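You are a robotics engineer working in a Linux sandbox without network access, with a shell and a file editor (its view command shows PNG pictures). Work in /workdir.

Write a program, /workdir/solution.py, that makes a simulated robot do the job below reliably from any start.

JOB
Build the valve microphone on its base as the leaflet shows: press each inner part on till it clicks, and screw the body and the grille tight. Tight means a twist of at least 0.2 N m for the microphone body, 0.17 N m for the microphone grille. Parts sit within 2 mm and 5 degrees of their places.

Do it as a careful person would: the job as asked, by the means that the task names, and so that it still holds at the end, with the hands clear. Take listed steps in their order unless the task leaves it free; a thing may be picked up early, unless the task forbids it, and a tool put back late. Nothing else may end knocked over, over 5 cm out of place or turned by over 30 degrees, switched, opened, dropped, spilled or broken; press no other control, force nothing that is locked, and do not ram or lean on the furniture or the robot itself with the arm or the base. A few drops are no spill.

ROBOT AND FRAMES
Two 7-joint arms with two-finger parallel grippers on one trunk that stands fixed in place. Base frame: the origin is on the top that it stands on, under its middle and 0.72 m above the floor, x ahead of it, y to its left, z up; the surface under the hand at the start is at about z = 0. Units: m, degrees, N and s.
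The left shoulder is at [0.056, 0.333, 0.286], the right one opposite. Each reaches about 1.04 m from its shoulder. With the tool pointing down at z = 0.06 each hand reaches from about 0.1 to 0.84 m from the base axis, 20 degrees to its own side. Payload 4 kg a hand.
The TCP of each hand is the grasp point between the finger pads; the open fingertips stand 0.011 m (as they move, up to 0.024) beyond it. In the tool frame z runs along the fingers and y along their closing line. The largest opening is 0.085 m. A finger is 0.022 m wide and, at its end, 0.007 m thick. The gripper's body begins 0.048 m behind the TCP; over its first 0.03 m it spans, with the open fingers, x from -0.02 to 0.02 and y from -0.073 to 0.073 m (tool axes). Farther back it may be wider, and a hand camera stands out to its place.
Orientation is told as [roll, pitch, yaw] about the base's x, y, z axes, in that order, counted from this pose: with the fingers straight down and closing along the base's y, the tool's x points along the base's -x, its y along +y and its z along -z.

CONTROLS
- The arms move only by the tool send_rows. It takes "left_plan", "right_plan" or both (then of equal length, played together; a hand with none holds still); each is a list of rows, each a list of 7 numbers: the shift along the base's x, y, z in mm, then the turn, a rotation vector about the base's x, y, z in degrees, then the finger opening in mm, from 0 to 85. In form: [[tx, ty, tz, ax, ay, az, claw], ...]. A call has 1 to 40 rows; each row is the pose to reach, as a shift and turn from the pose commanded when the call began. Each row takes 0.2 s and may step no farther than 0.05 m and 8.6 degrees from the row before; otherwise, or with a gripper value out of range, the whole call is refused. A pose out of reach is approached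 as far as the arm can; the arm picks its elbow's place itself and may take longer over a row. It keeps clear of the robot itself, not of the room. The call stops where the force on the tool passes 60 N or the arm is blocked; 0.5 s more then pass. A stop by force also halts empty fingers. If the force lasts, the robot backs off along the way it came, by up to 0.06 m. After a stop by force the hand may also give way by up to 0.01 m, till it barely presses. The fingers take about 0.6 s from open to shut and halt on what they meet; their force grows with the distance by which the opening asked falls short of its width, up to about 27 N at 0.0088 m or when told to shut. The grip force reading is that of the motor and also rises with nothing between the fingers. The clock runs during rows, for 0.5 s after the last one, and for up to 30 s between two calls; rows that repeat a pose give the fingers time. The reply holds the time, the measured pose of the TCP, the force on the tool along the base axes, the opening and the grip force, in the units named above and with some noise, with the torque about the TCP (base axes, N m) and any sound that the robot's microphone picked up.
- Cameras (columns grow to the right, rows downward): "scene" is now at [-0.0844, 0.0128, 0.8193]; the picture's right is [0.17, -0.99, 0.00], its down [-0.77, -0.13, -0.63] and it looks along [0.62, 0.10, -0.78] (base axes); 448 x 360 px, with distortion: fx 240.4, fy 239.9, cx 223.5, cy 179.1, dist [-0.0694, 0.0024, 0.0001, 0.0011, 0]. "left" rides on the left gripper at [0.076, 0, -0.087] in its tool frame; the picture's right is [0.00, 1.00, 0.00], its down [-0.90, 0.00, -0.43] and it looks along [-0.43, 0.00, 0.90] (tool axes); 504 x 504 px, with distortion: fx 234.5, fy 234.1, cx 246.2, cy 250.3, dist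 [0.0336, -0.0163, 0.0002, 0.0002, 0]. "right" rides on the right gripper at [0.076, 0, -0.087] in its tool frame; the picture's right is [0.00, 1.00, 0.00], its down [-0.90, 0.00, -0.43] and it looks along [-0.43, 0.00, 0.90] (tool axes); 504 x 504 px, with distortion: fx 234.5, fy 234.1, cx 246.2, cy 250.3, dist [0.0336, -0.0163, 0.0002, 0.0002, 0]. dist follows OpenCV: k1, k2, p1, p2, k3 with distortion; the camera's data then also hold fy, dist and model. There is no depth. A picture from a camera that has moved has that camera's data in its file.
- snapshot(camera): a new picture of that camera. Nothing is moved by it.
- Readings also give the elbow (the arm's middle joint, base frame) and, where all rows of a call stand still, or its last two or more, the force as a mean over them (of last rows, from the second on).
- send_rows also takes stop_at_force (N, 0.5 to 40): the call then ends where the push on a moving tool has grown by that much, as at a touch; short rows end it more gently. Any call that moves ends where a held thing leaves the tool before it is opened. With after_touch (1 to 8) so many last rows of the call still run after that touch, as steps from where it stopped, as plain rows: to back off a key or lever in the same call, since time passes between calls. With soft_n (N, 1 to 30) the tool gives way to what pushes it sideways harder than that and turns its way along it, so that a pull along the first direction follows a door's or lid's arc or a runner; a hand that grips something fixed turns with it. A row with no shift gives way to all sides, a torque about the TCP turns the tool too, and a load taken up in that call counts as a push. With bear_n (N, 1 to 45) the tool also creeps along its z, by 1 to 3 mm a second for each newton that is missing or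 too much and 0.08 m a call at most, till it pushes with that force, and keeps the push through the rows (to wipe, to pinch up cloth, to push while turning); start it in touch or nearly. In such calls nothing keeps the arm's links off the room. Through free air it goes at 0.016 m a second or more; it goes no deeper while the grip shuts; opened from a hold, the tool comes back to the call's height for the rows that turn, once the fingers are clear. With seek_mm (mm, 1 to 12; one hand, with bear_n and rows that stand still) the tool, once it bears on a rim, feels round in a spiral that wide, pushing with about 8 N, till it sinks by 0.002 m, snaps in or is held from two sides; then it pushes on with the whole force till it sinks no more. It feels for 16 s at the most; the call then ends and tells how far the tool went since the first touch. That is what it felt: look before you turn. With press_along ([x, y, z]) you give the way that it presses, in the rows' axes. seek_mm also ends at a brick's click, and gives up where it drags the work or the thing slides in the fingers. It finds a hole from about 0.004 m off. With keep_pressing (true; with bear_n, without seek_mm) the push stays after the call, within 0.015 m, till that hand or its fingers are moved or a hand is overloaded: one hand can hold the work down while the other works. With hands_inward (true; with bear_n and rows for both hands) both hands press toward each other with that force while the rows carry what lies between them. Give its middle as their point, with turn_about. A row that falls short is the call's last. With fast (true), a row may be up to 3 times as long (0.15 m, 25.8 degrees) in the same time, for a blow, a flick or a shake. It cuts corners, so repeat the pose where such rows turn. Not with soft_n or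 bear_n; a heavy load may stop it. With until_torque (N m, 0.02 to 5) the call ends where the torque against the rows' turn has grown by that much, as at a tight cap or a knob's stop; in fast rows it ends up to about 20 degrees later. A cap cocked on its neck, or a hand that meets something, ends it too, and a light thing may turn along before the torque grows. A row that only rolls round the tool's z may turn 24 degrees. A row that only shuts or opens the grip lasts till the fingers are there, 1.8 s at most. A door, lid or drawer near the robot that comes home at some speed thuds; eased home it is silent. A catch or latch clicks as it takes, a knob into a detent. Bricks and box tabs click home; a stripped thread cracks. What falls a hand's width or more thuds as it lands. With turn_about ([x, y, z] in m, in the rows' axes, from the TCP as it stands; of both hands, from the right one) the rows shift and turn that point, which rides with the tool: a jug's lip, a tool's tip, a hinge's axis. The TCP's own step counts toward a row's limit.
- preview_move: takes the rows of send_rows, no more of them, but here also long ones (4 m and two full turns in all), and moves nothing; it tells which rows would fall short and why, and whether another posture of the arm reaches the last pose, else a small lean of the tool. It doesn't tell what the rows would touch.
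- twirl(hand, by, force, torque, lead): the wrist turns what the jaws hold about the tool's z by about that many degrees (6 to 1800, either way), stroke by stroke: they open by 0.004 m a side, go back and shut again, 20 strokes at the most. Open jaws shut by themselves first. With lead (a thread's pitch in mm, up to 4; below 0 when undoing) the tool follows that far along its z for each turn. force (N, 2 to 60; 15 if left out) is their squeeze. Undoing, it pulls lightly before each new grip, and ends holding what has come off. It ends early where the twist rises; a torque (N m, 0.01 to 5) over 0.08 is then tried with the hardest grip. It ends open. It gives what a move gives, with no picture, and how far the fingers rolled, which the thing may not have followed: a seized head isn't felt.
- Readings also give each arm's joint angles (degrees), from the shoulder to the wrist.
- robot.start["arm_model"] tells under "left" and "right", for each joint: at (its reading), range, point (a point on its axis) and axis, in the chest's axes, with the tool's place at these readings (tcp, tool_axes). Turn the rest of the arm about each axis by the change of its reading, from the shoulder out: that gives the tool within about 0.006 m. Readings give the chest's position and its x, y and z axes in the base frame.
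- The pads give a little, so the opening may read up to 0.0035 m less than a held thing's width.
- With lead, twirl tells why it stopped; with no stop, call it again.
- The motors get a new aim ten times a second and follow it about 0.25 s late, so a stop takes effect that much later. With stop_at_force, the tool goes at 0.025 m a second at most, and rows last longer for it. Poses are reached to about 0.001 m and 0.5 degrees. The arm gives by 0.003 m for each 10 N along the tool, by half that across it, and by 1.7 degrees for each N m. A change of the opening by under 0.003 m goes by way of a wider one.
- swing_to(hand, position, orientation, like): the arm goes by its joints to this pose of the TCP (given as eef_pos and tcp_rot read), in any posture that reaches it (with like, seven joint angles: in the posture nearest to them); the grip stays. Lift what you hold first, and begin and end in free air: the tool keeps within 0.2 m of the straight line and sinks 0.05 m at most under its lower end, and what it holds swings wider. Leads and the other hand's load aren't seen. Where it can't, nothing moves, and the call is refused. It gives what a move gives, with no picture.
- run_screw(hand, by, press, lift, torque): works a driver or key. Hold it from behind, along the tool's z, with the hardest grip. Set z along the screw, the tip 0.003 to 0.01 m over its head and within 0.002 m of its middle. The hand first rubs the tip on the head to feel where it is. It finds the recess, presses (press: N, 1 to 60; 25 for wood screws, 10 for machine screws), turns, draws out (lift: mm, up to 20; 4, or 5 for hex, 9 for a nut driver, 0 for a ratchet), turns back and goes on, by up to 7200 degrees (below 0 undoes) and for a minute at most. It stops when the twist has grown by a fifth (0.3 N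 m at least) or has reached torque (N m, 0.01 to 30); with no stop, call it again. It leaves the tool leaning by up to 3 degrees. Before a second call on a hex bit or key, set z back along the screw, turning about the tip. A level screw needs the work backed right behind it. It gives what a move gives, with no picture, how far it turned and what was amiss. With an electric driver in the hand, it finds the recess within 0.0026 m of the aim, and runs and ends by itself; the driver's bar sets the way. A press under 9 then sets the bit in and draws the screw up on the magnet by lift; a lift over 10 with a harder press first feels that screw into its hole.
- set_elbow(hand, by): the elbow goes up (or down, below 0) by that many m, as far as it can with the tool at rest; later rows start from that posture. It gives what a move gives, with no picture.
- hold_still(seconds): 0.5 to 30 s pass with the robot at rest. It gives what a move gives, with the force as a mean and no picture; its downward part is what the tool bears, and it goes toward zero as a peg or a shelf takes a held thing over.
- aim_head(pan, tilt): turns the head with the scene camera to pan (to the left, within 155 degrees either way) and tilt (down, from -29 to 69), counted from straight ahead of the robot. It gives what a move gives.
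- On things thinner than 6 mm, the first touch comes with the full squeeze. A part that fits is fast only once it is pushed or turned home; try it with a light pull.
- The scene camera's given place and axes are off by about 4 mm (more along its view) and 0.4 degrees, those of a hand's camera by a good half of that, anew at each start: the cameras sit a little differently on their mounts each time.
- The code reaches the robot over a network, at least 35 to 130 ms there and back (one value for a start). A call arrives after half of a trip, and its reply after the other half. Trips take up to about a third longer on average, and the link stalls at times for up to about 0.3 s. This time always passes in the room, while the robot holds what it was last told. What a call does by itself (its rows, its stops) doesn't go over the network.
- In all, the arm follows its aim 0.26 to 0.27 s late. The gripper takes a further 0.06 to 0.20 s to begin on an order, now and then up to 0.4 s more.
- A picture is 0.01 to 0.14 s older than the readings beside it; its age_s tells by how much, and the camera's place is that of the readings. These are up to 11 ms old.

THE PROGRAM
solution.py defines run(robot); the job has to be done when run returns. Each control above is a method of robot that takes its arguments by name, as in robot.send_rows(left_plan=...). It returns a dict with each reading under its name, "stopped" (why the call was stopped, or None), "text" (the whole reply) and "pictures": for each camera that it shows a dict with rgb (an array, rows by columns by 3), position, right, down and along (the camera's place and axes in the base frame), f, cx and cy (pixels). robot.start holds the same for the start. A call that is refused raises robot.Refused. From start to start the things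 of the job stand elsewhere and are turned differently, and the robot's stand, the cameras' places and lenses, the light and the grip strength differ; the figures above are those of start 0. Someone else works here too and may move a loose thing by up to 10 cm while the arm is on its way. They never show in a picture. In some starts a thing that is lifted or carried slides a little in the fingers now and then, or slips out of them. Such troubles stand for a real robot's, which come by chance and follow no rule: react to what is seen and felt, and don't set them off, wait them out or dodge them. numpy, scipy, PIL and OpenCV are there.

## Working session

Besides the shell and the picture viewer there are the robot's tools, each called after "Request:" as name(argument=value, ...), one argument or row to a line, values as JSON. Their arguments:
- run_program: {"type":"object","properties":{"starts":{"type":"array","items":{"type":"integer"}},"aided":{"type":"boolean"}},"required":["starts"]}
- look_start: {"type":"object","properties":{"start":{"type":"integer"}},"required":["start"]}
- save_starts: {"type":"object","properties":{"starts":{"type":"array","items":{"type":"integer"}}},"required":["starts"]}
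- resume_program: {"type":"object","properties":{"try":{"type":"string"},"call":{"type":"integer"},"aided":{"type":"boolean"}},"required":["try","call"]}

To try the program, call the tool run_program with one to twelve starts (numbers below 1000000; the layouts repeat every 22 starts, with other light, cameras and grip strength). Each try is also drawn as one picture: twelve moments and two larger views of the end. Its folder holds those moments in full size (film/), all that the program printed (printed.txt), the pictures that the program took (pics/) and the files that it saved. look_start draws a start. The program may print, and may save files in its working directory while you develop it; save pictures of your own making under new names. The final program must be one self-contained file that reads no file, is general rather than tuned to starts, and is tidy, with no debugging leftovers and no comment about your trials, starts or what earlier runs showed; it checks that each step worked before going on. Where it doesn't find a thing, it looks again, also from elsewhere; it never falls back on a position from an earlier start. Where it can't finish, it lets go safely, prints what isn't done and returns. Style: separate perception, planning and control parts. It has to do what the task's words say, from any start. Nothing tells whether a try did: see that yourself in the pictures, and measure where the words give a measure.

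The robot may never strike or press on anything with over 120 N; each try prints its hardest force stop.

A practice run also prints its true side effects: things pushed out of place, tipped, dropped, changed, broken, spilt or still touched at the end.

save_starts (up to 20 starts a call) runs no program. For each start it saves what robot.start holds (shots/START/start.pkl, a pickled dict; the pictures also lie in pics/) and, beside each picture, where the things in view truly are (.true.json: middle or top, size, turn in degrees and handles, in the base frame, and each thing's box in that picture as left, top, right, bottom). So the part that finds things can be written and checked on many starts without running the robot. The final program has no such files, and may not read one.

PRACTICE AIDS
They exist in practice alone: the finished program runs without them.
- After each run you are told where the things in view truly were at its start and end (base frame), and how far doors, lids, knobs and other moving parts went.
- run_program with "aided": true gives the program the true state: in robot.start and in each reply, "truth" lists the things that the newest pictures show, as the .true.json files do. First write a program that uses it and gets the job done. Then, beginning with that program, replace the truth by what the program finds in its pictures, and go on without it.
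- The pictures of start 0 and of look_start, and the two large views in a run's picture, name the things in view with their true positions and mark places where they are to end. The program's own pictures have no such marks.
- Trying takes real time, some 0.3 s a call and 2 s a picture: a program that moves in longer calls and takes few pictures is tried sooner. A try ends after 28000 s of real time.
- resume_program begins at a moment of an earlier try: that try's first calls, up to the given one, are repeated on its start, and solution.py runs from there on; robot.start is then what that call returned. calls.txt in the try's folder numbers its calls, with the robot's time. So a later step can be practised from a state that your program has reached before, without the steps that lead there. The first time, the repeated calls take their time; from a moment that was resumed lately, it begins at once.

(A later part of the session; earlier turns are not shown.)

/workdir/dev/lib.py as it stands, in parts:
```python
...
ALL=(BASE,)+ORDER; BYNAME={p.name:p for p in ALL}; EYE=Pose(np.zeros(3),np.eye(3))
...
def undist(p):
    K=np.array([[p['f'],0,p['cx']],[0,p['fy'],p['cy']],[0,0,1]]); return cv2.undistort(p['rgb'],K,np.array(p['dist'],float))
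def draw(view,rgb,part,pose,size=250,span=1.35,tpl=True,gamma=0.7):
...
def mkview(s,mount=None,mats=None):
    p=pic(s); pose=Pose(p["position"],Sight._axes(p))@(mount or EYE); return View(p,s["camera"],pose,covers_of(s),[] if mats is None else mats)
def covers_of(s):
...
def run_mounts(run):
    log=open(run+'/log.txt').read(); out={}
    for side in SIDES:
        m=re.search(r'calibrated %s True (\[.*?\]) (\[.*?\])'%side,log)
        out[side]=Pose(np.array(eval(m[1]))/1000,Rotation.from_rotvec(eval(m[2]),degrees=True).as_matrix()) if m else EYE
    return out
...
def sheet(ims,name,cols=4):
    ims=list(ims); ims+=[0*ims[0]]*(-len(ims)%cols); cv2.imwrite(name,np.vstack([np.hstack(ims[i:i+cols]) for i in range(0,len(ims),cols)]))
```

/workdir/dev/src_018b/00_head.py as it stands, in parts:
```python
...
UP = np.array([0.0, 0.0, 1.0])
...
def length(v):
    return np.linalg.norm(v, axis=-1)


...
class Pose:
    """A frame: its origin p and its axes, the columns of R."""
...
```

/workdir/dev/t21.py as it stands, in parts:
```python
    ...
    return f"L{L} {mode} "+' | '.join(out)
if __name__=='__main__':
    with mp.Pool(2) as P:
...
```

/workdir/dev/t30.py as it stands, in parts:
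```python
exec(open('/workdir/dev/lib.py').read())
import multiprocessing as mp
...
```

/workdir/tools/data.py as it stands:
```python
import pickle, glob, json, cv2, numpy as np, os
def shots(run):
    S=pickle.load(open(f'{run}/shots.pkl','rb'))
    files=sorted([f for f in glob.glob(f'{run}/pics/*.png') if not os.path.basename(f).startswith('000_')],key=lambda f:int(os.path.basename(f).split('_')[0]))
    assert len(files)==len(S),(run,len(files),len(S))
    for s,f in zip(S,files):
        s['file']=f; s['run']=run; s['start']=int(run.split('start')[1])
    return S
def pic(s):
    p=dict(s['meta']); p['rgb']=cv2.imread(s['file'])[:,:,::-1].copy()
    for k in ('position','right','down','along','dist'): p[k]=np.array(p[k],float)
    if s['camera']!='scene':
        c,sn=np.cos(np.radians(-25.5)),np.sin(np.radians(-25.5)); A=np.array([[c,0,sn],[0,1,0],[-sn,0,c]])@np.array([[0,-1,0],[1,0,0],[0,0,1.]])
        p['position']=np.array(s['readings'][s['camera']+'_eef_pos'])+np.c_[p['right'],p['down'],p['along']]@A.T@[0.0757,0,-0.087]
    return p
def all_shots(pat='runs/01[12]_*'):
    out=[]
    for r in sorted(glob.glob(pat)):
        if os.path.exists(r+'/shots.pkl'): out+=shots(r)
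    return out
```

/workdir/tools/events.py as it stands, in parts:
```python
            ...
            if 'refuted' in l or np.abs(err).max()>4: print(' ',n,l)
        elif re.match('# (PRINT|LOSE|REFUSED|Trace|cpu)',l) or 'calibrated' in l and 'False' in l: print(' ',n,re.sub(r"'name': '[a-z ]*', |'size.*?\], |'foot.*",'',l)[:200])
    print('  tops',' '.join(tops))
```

```bash
cd /workdir; for r in 156 159 162 163; do echo "=== $r"; grep -n "^#" runs/021_start$r/log.txt | grep -v "calibrated\|^[0-9]*:# held\|settle.*True" | sed "s/'name': '[a-z ]*', //; s/'size': [^]]*], //; s/, 'foot_top_z.*//" | cut -c1-170 | awk '/searched/{n++; last=$0; next} {if(n) print "     ("n" searches) " last; n=0; print}' | tail -42; done
```

```text
=== 156
     (6 searches) 29:# searched 6.1s missing ['transformer', 'board', 'valve', 'damper', 'body', 'mount', 'capsule', 'grille'] hints [('body', 0.66), ('grille', 0.74), ('grille', 0.56), ('
31:# ====== output transformer {'centre': [0.457, -0.514, 0.017], 'yaw': 119.0, 'tilt': 0
34:#   hint valve 0.99 FOUND err=[0.2, -0.2, -0.5] tilt 0/0
     (1 searches) 35:# searched 7.1s missing ['transformer', 'board', 'damper', 'body', 'mount', 'capsule', 'grille'] hints [('body', 0.66), ('grille', 0.74), ('grille', 0.56), ('mount', 0
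38:#   hint board 1.16 FOUND err=[0.1, 0.3, 0.0] tilt 0/0
39:#   hint damper 0.82 FOUND err=[-0.5, 0.2, 0.5] tilt 18/19?
     (1 searches) 40:# searched 3.5s missing ['transformer', 'body', 'mount', 'capsule', 'grille'] hints [('body', 0.66), ('grille', 0.74), ('grille', 0.56), ('mount', 0.62), ('body', 0.59
43:#   hint mount 0.98 FOUND err=[0.2, -0.1, -0.5] tilt 0/0
44:#   hint grille 0.74 FOUND err=[-237.7, -131.7, 9.0] tilt 0/0?
     (2 searches) 48:# searched 0.0s missing ['transformer', 'body', 'capsule'] hints [('body', 0.66), ('transformer', 0.9), ('body', 1.03), ('capsule', 1.03)] unsearched 258
51:#   hint capsule 1.03 FOUND err=[0.1, 0.1, -0.0] tilt 0/0
     (1 searches) 52:# searched 1.2s missing ['transformer', 'body'] hints [('body', 0.66), ('transformer', 0.9)] unsearched 245
55:#   hint transformer 0.9 FOUND err=[0.6, -0.1, -0.5] tilt 0/0
     (9 searches) 86:# searched 1.4s missing ['body'] hints [('body', 0.66)] unsearched 82
89:#   hint body 0.66 refuted err=[1.6, -29.5, -31.3] tilt 90/0
     (12 searches) 127:# searched 0.0s missing ['body'] hints [] unsearched 47
134:# grasp ('right', 0.4, 0.03, 0.054, 'slant 0', None, 0.0) 0.1s
166:# TOP transformer 0.1
167:# ====== round circuit board {'centre': [0.453, -0.415, 0.019], 'yaw': -72.0, 'tilt': 0
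175:# grasp ('right', 0.7, 0.023, 0.047, 'slant 0', None, 0.0) 0.1s
205:# TOP board 0.5
206:# ====== microphone valve {'centre': [0.456, -0.25, 0.027], 'yaw': -173.0, 'tilt': 0
215:# grasp ('right', 0.6, 0.021, 0.045, 'slant 0', None, 0.0) 0.1s
244:# TOP valve -0.4
245:# ====== valve damper {'centre': [0.386, -0.416, 0.012], 'yaw': -110.0, 'tilt': 19
255:# grasp ('right', 3.5, 0.029, 0.053, 'slant 15', [0.45, -0.24, 0.0], 0.0) 0.1s
269:# TESTDROP valve damper [0.455, -0.375, 0.149]
273:# PRINT Trying again: the valve damper slipped out of the fingers.
274:# LOSE damper {'centre': [0.386, -0.416, 0.012], 'yaw': -110.0, 'tilt': 19
     (1 searches) 278:# searched 0.2s missing ['damper', 'body'] hints [('damper', 0.98)] unsearched 375
281:#   hint damper 0.98 FOUND err=[0.7, -0.3, -0.5] tilt 0/0
     (26 searches) 364:# searched 0.0s missing ['body'] hints [] unsearched 39
371:# grasp ('right', 0.3, 0.029, 0.053, 'slant 0', None, 0.0) 0.1s
400:# TOP damper -0.1
401:# ====== microphone body {'centre': [0.349, 0.029, 0.057], 'yaw': 134.0, 'tilt': 0
     (31 searches) 513:# searched 0.0s missing ['body'] hints [] unsearched 40
514:# PRINT Giving up: the microphone body is not to be found.
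517:# PRINT Not mounted: microphone body, capsule mount, microphone capsule, microphone grille.
518:# cpu 286.8
=== 159
288:#   hint valve 0.61 refuted err=[-499.9, 4.9, 10.5] tilt 0/90
     (2 searches) 294:# searched 1.4s missing ['valve'] hints [('valve', 0.52)] unsearched 195
299:#   hint valve 0.52 refuted err=[-505.1, -7.7, -16.1] tilt 90/90
     (5 searches) 315:# searched 1.8s missing ['valve'] hints [('valve', 0.71)] unsearched 117
317:# REFUSED swing_to it found no way there; nothing moved
     (1 searches) 321:# searched 0.5s missing ['valve'] hints [('valve', 0.71), ('valve', 0.76)] unsearched 115
324:#   hint valve 0.76 refuted err=[-515.0, 120.2, 10.5] tilt 0/90
     (1 searches) 325:# searched 2.5s missing ['valve'] hints [('valve', 0.62)] unsearched 114
332:#   hint valve 0.62 refuted err=[-462.5, 70.5, -16.0] tilt 90/90
     (1 searches) 333:# searched 2.5s missing ['valve'] hints [('valve', 0.71)] unsearched 114
336:#   hint valve 0.71 refuted err=[-538.9, -34.6, 10.5] tilt 0/90
     (1 searches) 337:# searched 3.6s missing ['valve'] hints [('valve', 0.62)] unsearched 112
340:#   hint valve 0.62 refuted err=[-735.9, -97.8, -15.1] tilt 90/90
     (8 searches) 370:# searched 1.1s missing ['valve'] hints [('valve', 0.56), ('valve', 0.55)] unsearched 414
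373:#   hint valve 0.56 refuted err=[9.7, -22.4, -12.6] tilt 90/90
374:#   hint valve 0.55 refuted err=[110.2, 45.4, -8.9] tilt 90/90
     (2 searches) 378:# searched 0.9s missing ['valve'] hints [('valve', 0.57), ('valve', 0.85)] unsearched 378
381:#   hint valve 0.85 refuted err=[-9.2, 1.5, -7.5] tilt 90/90
382:#   hint valve 0.57 refuted err=[20.2, 85.1, -15.6] tilt 90/90
     (1 searches) 383:# searched 2.3s missing ['valve'] hints [('valve', 0.57), ('valve', 0.61)] unsearched 364
386:#   hint valve 0.61 refuted err=[-12.3, 33.0, -8.9] tilt 90/90
     (1 searches) 387:# searched 1.0s missing ['valve'] hints [('valve', 0.57)] unsearched 360
390:#   hint valve 0.57 refuted err=[-104.8, -228.3, 10.5] tilt 0/90
     (2 searches) 394:# searched 1.6s missing ['valve'] hints [('valve', 0.57)] unsearched 313
397:#   hint valve 0.57 refuted err=[275.1, 174.4, -9.0] tilt 90/90
     (3 searches) 404:# searched 1.1s missing ['valve'] hints [('valve', 0.56)] unsearched 274
407:#   hint valve 0.56 refuted err=[19.4, -3.4, -10.0] tilt 90/90
     (1 searches) 408:# searched 2.3s missing ['valve'] hints [('valve', 0.69)] unsearched 266
413:#   hint valve 0.69 refuted err=[-435.8, 48.2, -5.6] tilt 90/90
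     (1 searches) 414:# searched 3.7s missing ['valve'] hints [('valve', 0.58), ('valve', 0.6)] unsearched 246
418:#   hint valve 0.6 refuted err=[-470.7, 35.2, 10.5] tilt 0/90
419:#   hint valve 0.58 refuted err=[-533.8, -27.0, 10.5] tilt 0/90
     (1 searches) 420:# searched 4.5s missing ['valve'] hints [('valve', 0.55)] unsearched 242
423:#   hint valve 0.55 refuted err=[-531.9, 106.5, -13.6] tilt 90/90
     (9 searches) 457:# searched 0.7s missing ['valve'] hints [('valve', 1.11)] unsearched 105
462:#   hint valve 1.11 refuted err=[-115.2, -247.5, -13.0] tilt 75/90
     (5 searches) 477:# searched 2.8s missing ['valve'] hints [('valve', 0.6), ('valve', 0.7)] unsearched 61
481:#   hint valve 0.6 refuted err=[-401.6, -477.6, -15.9] tilt 90/90
     (3 searches) 492:# searched 0.0s missing ['valve'] hints [] unsearched 40
493:# PRINT Giving up: the microphone valve is not to be found.
499:# PRINT Not mounted: microphone valve, valve damper, microphone body, capsule mount, microphone capsule, microphone grille.
500:# cpu 1387.6
=== 162
241:# grasp ('left', 0.2, 0.021, 0.045, 'slant 0', None, 0.0) 0.1s
270:# TOP valve -0.3
271:# ====== valve damper {'centre': [0.864, 0.141, 0.017], 'yaw': -33.0, 'tilt': 0
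280:# grasp ('left', 3.8, 0.029, 0.053, 'slant 30', [0.6, 0.21, 0.0], 0.0) 0.2s
308:# grasp ('left', 0.4, 0.029, 0.053, 'slant 0', None, 0.0) 0.1s
337:# TOP damper -0.3
338:# ====== microphone body {'centre': [0.476, 0.314, 0.057], 'yaw': 148.0, 'tilt': 0
346:# grasp ('left', 0.6, 0.052, 0.076, 'slant 0', None, 0.0) 0.1s
360:# TESTDROP microphone body [0.488, 0.288, 0.161]
364:# PRINT Trying again: the microphone body slipped out of the fingers.
365:# LOSE body {'centre': [0.476, 0.314, 0.057], 'yaw': 148.0, 'tilt': 0
     (1 searches) 369:# searched 0.1s missing ['body'] hints [('body', 0.98)] unsearched 429
372:#   hint body 0.98 FOUND err=[0.2, -0.1, -0.5] tilt 0/0
     (1 searches) 373:# searched 0.1s missing [] hints [] unsearched 400
380:# grasp ('left', 0.6, 0.052, 0.076, 'slant 0', None, 0.0) 0.1s
420:# TOP body 0.4
421:# ====== capsule mount {'centre': [0.24, 0.28, 0.011], 'yaw': 102.0, 'tilt': 0
429:# grasp ('right', 2.8, 0.019, 0.043, 'slant 0', None, 0.0) 0.1s
462:# TOP mount 0.3
463:# ====== microphone capsule {'centre': [0.268, -0.002, 0.024], 'yaw': -139.0, 'tilt': 0
469:# badge from 180 None true -106.0
473:# badge from 270 -104.63423401872768 true -106.0
477:# badge from -105 -105.91275457373528 true -106.0
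484:# grasp ('right', 0.4, 0.012, 0.036, 'slant 0', None, 0.0) 0.1s
512:# TOP capsule -0.5
513:# ====== microphone grille {'centre': [0.431, 0.216, 0.037], 'yaw': -33.0, 'tilt': 0
521:# grasp ('right', 0.1, 0.052, 0.076, 'slant 0', None, 0.0) 0.1s
535:# TESTDROP microphone grille [0.451, 0.068, 0.283]
539:# PRINT Trying again: the microphone grille slipped out of the fingers.
540:# LOSE grille {'centre': [0.431, 0.216, 0.037], 'yaw': -33.0, 'tilt': 0
     (2 searches) 547:# searched 1.3s missing ['grille'] hints [('grille', 0.56)] unsearched 402
550:#   hint grille 0.56 refuted err=[-6.3, -16.1, 11.0] tilt 0/90
     (4 searches) 560:# searched 0.7s missing ['grille'] hints [('grille', 0.59)] unsearched 271
563:#   hint grille 0.59 refuted err=[0.6, 9.5, 11.0] tilt 0/90
     (17 searches) 624:# searched 0.6s missing ['grille'] hints [('grille', 0.53)] unsearched 392
627:#   hint grille 0.53 refuted err=[16.1, 9.7, 11.0] tilt 0/90
     (5 searches) 640:# searched 0.9s missing ['grille'] hints [('grille', 0.56)] unsearched 304
643:#   hint grille 0.56 refuted err=[-254.9, -58.3, 0.3] tilt 90/90
     (20 searches) 718:# searched 0.7s missing ['grille'] hints [] unsearched 35
719:# PRINT Giving up: the microphone grille is not to be found.
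722:# PRINT Not mounted: microphone grille.
723:# cpu 241.8
=== 163
     (3 searches) 17:# searched 0.2s missing ['transformer', 'board', 'valve', 'damper', 'body', 'mount', 'capsule', 'grille'] hints [('body', 0.71), ('grille', 0.87), ('damper', 0.95), ('
29:#   hint capsule 1.1 FOUND err=[-0.6, -0.1, 0.0] tilt 0/0
30:#   hint transformer 1.06 FOUND err=[-0.3, -1.2, -0.5] tilt 0/0
31:#   hint board 0.94 FOUND err=[1.3, -1.2, 0.0] tilt 0/0
     (1 searches) 32:# searched 0.9s missing ['valve', 'damper', 'body', 'mount', 'grille'] hints [('body', 0.71), ('grille', 0.87), ('damper', 0.95), ('valve', 0.89), ('body', 0.85)] unse
33:#   hint valve 0.89 FOUND err=[-1.3, -0.1, 1.3] tilt 90/90?
34:#   hint grille 0.87 FOUND err=[-1.7, -0.1, -0.0] tilt 0/0
     (2 searches) 36:# searched 0.1s missing ['damper', 'body', 'mount'] hints [('body', 0.71), ('damper', 0.95), ('body', 0.85), ('mount', 0.91)] unsearched 359
38:# ====== output transformer {'centre': [0.657, 0.06, 0.017], 'yaw': -62.0, 'tilt': 0
41:#   hint damper 0.95 FOUND err=[-0.7, -1.2, -0.5] tilt 0/0
     (1 searches) 42:# searched 0.2s missing ['body', 'mount'] hints [('body', 0.71), ('body', 0.85), ('mount', 0.91)] unsearched 359
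45:#   hint mount 0.91 FOUND err=[-0.8, 1.0, -0.5] tilt 0/0
46:#   hint body 0.85 FOUND err=[0.0, -1.0, -0.5] tilt 0/0
     (1 searches) 47:# searched 0.4s missing [] hints [] unsearched 304
56:# grasp ('left', 0.2, 0.03, 0.054, 'slant 0', None, 0.0) 0.0s
71:# TESTDROP output transformer [0.607, 0.202, 0.152]
75:# PRINT Trying again: the output transformer slipped out of the fingers.
76:# LOSE transformer {'centre': [0.657, 0.06, 0.017], 'yaw': -62.0, 'tilt': 0
     (1 searches) 80:# searched 0.9s missing ['transformer'] hints [('transformer', 0.68)] unsearched 424
83:#   hint transformer 0.68 FOUND err=[-1.0, 1.0, -0.7] tilt 88/90?
     (1 searches) 84:# searched 1.6s missing [] hints [] unsearched 400
93:# grasp None 6.0s
94:# PRINT Trying again: no hand can take the output transformer.
103:# grasp None 7.4s
104:# PRINT Trying again: no hand can take the output transformer.
113:# grasp None 5.8s
114:# PRINT Trying again: no hand can take the output transformer.
123:# grasp None 6.5s
124:# PRINT Trying again: no hand can take the output transformer.
133:# grasp None 8.1s
134:# PRINT Trying again: no hand can take the output transformer.
135:# PRINT Giving up: the output transformer could not be mounted.
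139:# PRINT Not mounted: output transformer, round circuit board, microphone valve, valve damper, microphone body, capsule mount, microphone capsule, microphone grille.
140:# cpu 87.5
```

```bash
cd /workdir; for r in 155 158 165; do echo "=== $r"; grep -n "^#" runs/021_start$r/log.txt | grep -v "calibrated\|^[0-9]*:# held" | sed -n '/TESTDROP/,$p' | sed "s/'name': '[a-z ]*', //; s/'size': [^]]*], //; s/, 'foot_top_z.*//" | grep -v "searched" | cut -c1-130 | head -$([ $r = 155 ] && echo 6 || echo 62); done; tail -12 runs/021_start158/log.txt | cut -c1-250
```

```text
=== 155
77:# TESTDROP output transformer [0.489, 0.2, 0.141]
81:# PRINT Trying again: the output transformer slipped out of the fingers.
82:# LOSE transformer {'centre': [0.667, 0.131, 0.017], 'yaw': -173.0, 'tilt': 0
131:# REFUSED swing_to it found no way there; nothing moved
249:# PRINT Giving up: the output transformer is not to be found.
253:# PRINT Not mounted: output transformer, round circuit board, microphone valve, valve damper, microphone body, capsule mount, 
=== 158
84:# TESTDROP output transformer [0.32, -0.176, 0.145]
88:# PRINT Trying again: the output transformer slipped out of the fingers.
89:# LOSE transformer {'centre': [0.276, -0.249, 0.02], 'yaw': -29.0, 'tilt': 22
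96:#   hint transformer 0.85 FOUND err=[-0.1, 0.7, -0.6] tilt 90/90?
102:# settle transformer True [1.0, 0.84] err=[0.6, -0.3, -0.2] tilt 89/90
105:# settle transformer True [0.99, 0.84, 0.88] err=[0.5, -0.2, -0.1] tilt 89/90
106:# grasp ('right', 4.0, 0.03, 0.054, 'slant 60', [0.6, 0.42, 0.0], 0.0) 0.3s
110:# settle transformer True [1.11] err=[0.4, -0.1, -0.1] tilt 89/90
113:# settle transformer True [1.11] err=[-0.5, -0.4, -0.1] tilt 89/90
136:# settle transformer True [1.16, 1.0] err=[-0.1, 0.3, -0.5] tilt 0/0
137:# grasp ('left', 0.1, 0.03, 0.054, 'slant 0', None, 0.0) 0.1s
142:# settle transformer True [1.07] err=[0.3, -0.0, -0.5] tilt 0/0
145:# settle transformer True [0.99] err=[0.9, -0.3, -0.5] tilt 0/0
154:# settle base True [1.1] err=[0.7, -1.0, -0.5] tilt 0/0
166:# TOP transformer 0.2
167:# ====== round circuit board {'centre': [0.12, -0.141, 0.014], 'yaw': 47.0, 'tilt': 35
175:# settle board True [0.71, 1.1] err=[-0.4, -0.2, -0.6] tilt 32/35
178:# settle board True [0.71, 1.1, 1.06] err=[-0.4, -0.1, -0.5] tilt 32/35
179:# grasp ('left', 4.7, 0.023, 0.047, 'slant 30', [0.33, -0.03, 0.0], 0.0) 0.2s
183:# settle board True [0.97] err=[0.4, -0.5, -0.5] tilt 32/35
186:# settle board True [0.9] err=[0.4, -0.8, -0.5] tilt 32/35
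204:# settle board True [1.05, 1.01] err=[-0.1, -0.2, -0.0] tilt 0/0
205:# grasp ('left', 0.2, 0.023, 0.047, 'slant 0', None, 0.0) 0.1s
210:# settle board True [1.04] err=[0.3, -0.8, -0.0] tilt 0/0
213:# settle board True [1.03] err=[0.5, -0.9, -0.0] tilt 0/0
222:# settle base True [1.11] err=[0.7, -0.7, -0.5] tilt 0/0
234:# TOP board 0.5
235:# ====== microphone valve {'centre': [0.331, -0.225, 0.027], 'yaw': -24.0, 'tilt': 0
243:# settle valve True [1.27, 0.96] err=[-0.8, 0.6, -0.5] tilt 0/0
244:# grasp ('left', 0.1, 0.021, 0.045, 'slant 0', None, 0.0) 0.1s
249:# settle valve True [1.0] err=[-0.1, -0.9, -0.5] tilt 0/0
252:# settle valve True [0.89] err=[-0.5, -0.9, -0.5] tilt 0/0
258:# TESTDROP microphone valve [0.438, -0.136, 0.229]
262:# PRINT Trying again: the microphone valve slipped out of the fingers.
263:# LOSE valve {'centre': [0.331, -0.225, 0.027], 'yaw': -24.0, 'tilt': 0
270:#   hint valve 0.98 FOUND err=[-1.1, 0.0, -1.7] tilt 90/90?
277:# settle valve True [0.72, 0.66] err=[0.9, -0.6, -2.3] tilt 90/90
281:# settle valve True [0.73, 0.64, 0.72] err=[0.6, -0.9, -2.1] tilt 90/90
282:# grasp ('left', 6.0, 0.021, 0.045, 'slant 70', [0.42, -0.21, 0.0], 0.0) 0.1s
286:# settle valve True [0.85] err=[-0.2, -0.1, -2.1] tilt 90/90
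289:# settle valve True [0.91] err=[0.2, 0.3, -2.1] tilt 90/90
309:# settle valve True [1.24, 0.93] err=[-0.5, 0.8, -0.5] tilt 0/0
310:# grasp ('left', 0.1, 0.021, 0.045, 'slant 0', None, 0.0) 0.1s
315:# settle valve True [0.88] err=[0.4, -0.7, -0.5] tilt 0/0
318:# settle valve True [0.99] err=[0.2, -0.4, -0.5] tilt 0/0
327:# settle base True [1.19] err=[0.4, -0.9, -0.5] tilt 0/0
339:# TOP valve -0.3
340:# ====== valve damper {'centre': [0.402, 0.086, 0.008], 'yaw': -63.0, 'tilt': 0
346:# settle damper True [1.02, 1.0] err=[-0.9, -0.0, -0.5] tilt 0/0
347:# grasp ('left', 0.2, 0.029, 0.053, 'slant 0', None, 0.0) 0.1s
352:# settle damper True [0.98] err=[-0.3, -0.1, -0.5] tilt 0/0
355:# settle damper True [0.98] err=[0.1, -0.7, -0.5] tilt 0/0
364:# settle base True [1.24] err=[0.5, -0.5, -0.5] tilt 0/0
376:# TOP damper -0.1
377:# ====== microphone body {'centre': [0.684, 0.264, 0.066], 'yaw': -41.0, 'tilt': 0
383:# settle body True [0.96, 0.88] err=[-0.3, 0.2, -0.5] tilt 0/0
384:# grasp ('left', 0.2, 0.052, 0.076, 'slant 0', None, 0.0) 0.1s
388:# settle body True [0.96] err=[0.4, -0.1, -0.5] tilt 0/0
391:# settle body True [0.96] err=[0.4, 0.0, -0.5] tilt 0/0
398:# TESTDROP microphone body [0.586, -0.033, 0.284]
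402:# PRINT Trying again: the microphone body slipped out of the fingers.
403:# LOSE body {'centre': [0.684, 0.264, 0.066], 'yaw': -41.0, 'tilt': 0
=== 165
118:# TESTDROP round circuit board [0.496, -0.122, 0.168]
122:# PRINT Trying again: the round circuit board slipped out of the fingers.
123:# LOSE board {'centre': [0.613, -0.188, 0.01], 'yaw': -164.0, 'tilt': 0
130:#   hint board 0.82 FOUND err=[-0.8, -1.3, -2.3] tilt 162/180?
136:# settle board True [0.67, 0.75] err=[-1.1, -0.9, -2.6] tilt 18/180
139:# settle board True [1.04, 1.1, 1.1] err=[-0.2, 0.2, 0.4] tilt 176/180
140:# grasp ('right', 14.1, 0.041, 0.065, 'slant 160', [0.59, -0.13, 0.02], 90.0) 3.8s
145:# settle board True [1.03] err=[-1.2, -0.1, 0.4] tilt 176/180
148:# settle board True [0.84] err=[-1.0, -0.3, 0.4] tilt 176/180
162:# LOSE board {'centre': [0.458, -0.093, 0.025], 'yaw': -107.0, 'tilt': 180
170:#   hint board 0.87 FOUND err=[-0.4, 0.9, 0.7] tilt 178/180
177:# settle board True [1.11, 1.1] err=[-1.0, 0.7, 0.8] tilt 179/180
181:# settle board True [0.7, 0.56, 0.92] err=[-2.0, 0.9, 0.0] tilt 0/180
182:# grasp ('right', 0.8, 0.023, 0.047, 'slant 0', None, 0.0) 0.2s
186:# settle board True [0.85] err=[-1.9, -0.7, 0.0] tilt 0/180
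189:# settle board True [0.61] err=[-1.6, -1.1, 0.0] tilt 0/180
198:# settle base True [1.12] err=[-0.1, -1.1, -0.5] tilt 0/0
209:# settle base True [1.12] err=[0.1, -1.1, -0.5] tilt 0/0
220:# settle base True [1.11] err=[0.1, -0.8, -0.5] tilt 0/0
221:# PRINT Trying again: the round circuit board did not click.
236:# settle board True [1.16, 1.14] err=[138.9, -122.2, -81.4] tilt 179/180
239:# settle board True [1.15, 1.13, 1.17] err=[139.1, -122.1, -81.1] tilt 179/180
240:# grasp ('right', 6.6, 0.041, 0.065, 'slant 135', [0.58, -0.19, 0.02], 90.0) 0.2s
245:# settle board True [1.21] err=[138.6, -122.7, -81.1] tilt 179/180
248:# settle board True [1.18] err=[138.7, -122.9, -81.1] tilt 179/180
262:# LOSE board {'centre': [0.432, -0.058, 0.092], 'yaw': -4.0, 'tilt': 180
269:#   hint board 0.91 FOUND err=[-0.4, -1.7, 0.0] tilt 0/180?
275:# settle board True [1.13, 1.12] err=[-0.1, -0.0, 0.6] tilt 179/180
278:# settle board True [1.13, 1.12, 1.18] err=[-0.1, -0.3, 1.0] tilt 179/180
279:# grasp ('right', 6.5, 0.041, 0.065, 'slant 160', [0.59, -0.19, 0.02], 90.0) 0.2s
284:# settle board True [1.05] err=[0.0, -0.4, 1.0] tilt 179/180
287:# settle board True [0.95] err=[0.3, -0.9, 1.0] tilt 179/180
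302:# LOSE board {'centre': [0.547, -0.153, 0.01], 'yaw': -56.0, 'tilt': 180
312:#   hint board 0.91 FOUND err=[-0.5, 1.5, 0.0] tilt 0/180
319:# settle board True [1.13, 1.07] err=[-0.5, -0.2, 1.2] tilt 179/180
323:# settle board True [1.11, 1.07, 1.12] err=[-0.2, -0.3, 1.2] tilt 179/180
324:# grasp ('right', 6.2, 0.041, 0.065, 'slant 135', [0.6, -0.14, 0.02], 90.0) 0.2s
330:# settle board True [1.23] err=[-0.5, -0.9, 1.2] tilt 179/180
333:# settle board True [1.2] err=[0.2, -1.3, 1.2] tilt 179/180
347:# LOSE board {'centre': [0.626, -0.153, 0.01], 'yaw': -35.0, 'tilt': 180
354:#   hint board 0.98 FOUND err=[-1.7, 0.7, 0.0] tilt 0/180
360:# settle board True [1.15, 1.18] err=[-0.0, -0.3, 0.8] tilt 179/180
363:# settle board True [1.14, 1.16, 1.16] err=[-0.2, -0.0, 0.6] tilt 179/180
364:# grasp ('right', 6.4, 0.041, 0.065, 'slant 135', [0.6, -0.17, 0.02], 90.0) 0.2s
370:# settle board True [1.22] err=[-0.7, -0.6, 0.6] tilt 179/180
373:# settle board True [1.18] err=[0.1, -1.1, 0.6] tilt 179/180
387:# LOSE board {'centre': [0.601, -0.187, 0.01], 'yaw': 15.0, 'tilt': 180
394:#   hint board 0.97 FOUND err=[-0.9, 1.3, 0.0] tilt 0/180?
400:# settle board True [1.11, 1.17] err=[-0.4, -0.2, 0.9] tilt 179/180
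403:# settle board True [1.1, 1.17, 1.2] err=[-0.4, -0.1, 1.1] tilt 179/180
404:# grasp ('right', 6.3, 0.041, 0.065, 'slant 135', [0.6, -0.19, 0.02], 90.0) 0.2s
409:# settle board True [1.21] err=[-0.7, -0.6, 1.1] tilt 179/180
412:# settle board True [1.17] err=[-0.4, -1.0, 1.1] tilt 179/180
426:# LOSE board {'centre': [0.609, -0.214, 0.01], 'yaw': 109.0, 'tilt': 180
433:#   hint board 0.89 FOUND err=[-1.5, 2.6, 0.0] tilt 0/180?
439:# settle board True [1.11, 1.14] err=[-0.6, 0.5, 0.4] tilt 178/180
442:# settle board True [1.12, 1.12, 1.2] err=[-0.7, 0.6, 0.4] tilt 178/180
443:# grasp ('right', 6.2, 0.041, 0.065, 'slant 135', [0.6, -0.16, 0.02], 90.0) 0.2s
448:# settle board True [1.21] err=[-0.8, -0.2, 0.4] tilt 178/180
451:# settle board True [1.17] err=[-0.4, -0.2, 0.4] tilt 178/180
465:# LOSE board {'centre': [0.584, -0.145, 0.01], 'yaw': 35.0, 'tilt': 180
472:#   hint board 0.91 FOUND err=[-1.2, 0.6, 0.0] tilt 0/180?
# searched 0.1s missing ['body'] hints [] unsearched 46
407 t=1047.7 swing_to l   p=[0.4362,0.2354,0.4674] r=[30.1,-19.3,-68.7] F=[-1.0,-0.8,0.9] M=[0.02,0.0,0.04] o=0.0855 q=[17,-14,-1,99,6,60,-136] 
408 t=1050.9 swing_to l   p=[0.1622,0.1267,0.6137] r=[26.1,-16.7,-116.7] F=[-0.3,0.4,0.0] M=[0.02,-0.04,-0.01] o=0.0855 q=[71,-23,-1,72,7,101,-136] 
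409 t=1054.8 swing_to l   p=[-0.1158,0.2521,0.4505] r=[7.4,-7.9,142.4] F=[0.3,0.0,-0.5] M=[0.02,-0.04,0.0] o=0.0855 q=[141,-23,-3,98,-7,96,-108] 
410 t=1059.4 swing_to l   p=[-0.2404,0.0337,0.3038] r=[32.8,-24.3,168.0] F=[-0.5,0.1,0.7] M=[-0.02,-0.01,-0.03] o=0.0855 q=[127,-6,-8,127,-2,19,-129] 
411 snapshot left search
# searched 0.1s missing ['body'] hints [] unsearched 45
# PRINT Giving up: the microphone body is not to be found.
# PRINT While clearing up: the left arm has no free way.
412 t=1090.4 swing_to r   p=[0.1638,-0.7167,0.3941] r=[0.1,5.0,105.1] F=[0.8,0.6,0.3] M=[-0.01,-0.01,0.02] o=0.0851 q=[-76,8,-2,82,0,85,0] 
# PRINT Not mounted: microphone body, capsule mount, microphone capsule, microphone grille.
# cpu 489.2
```

```bash
cd /workdir; cat > dev/t36.py <<'EOF'
exec(open('/workdir/dev/lib.py').read())
def crops(run,name,first,n=6,size=220,span=1.6):
    part=[p for p in ALL if name in p.name][0]; M=run_mounts(run); out=[]
    for s in shots(run):
        t=[x for x in s['truth'] or [] if x['name']==part.name]
        if s['call']<first or not t or s['camera']=='scene': continue
        c=np.array(t[0]['centre']); d=length(np.array(s['meta']['position'])-c); out.append((d,s,t[0]))
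    out.sort(key=lambda x:x[0]); ims=[]
    for d,s,t in out[:n*2:2]:
        v=mkview(s,M[s['camera']]); pose=Pose(np.array(t['centre'])-part.height/2*UP,np.eye(3))
        im=draw(v,undist(pic(s)),part,pose,size,span,tpl=False); cv2.putText(im,'%d d%.2f t%d y%d z%.3f'%(s['call'],d,t['tilt'],t['yaw'],t['centre'][2]),(2,12),0,0.4,(0,255,255)); ims.append(im)
    return ims+[0*ims[0]]*(n-len(ims))
def first_after(run,text):
    L=open(run+'/log.txt').read().split('\n'); i=[k for k,l in enumerate(L) if text in l][0]
    return int([l for l in L[i:] if l[:1].isdigit()][0].split()[0])+1
if __name__=='__main__':
    ims=[]
    for r,n,t in (('162','grille','TESTDROP microphone grille'),('159','microphone valve','TESTDROP microphone valve'),('165','board','TESTDROP round'),('163','transformer','TESTDROP')):
        run='runs/021_start'+r; ims+=crops(run,n,first_after(run,t),span=1.6 if n=='grille' else 2.2)
    sheet(ims,'view/drops.png',6)
EOF
python3 dev/t36.py
```

```text
(no output)
```

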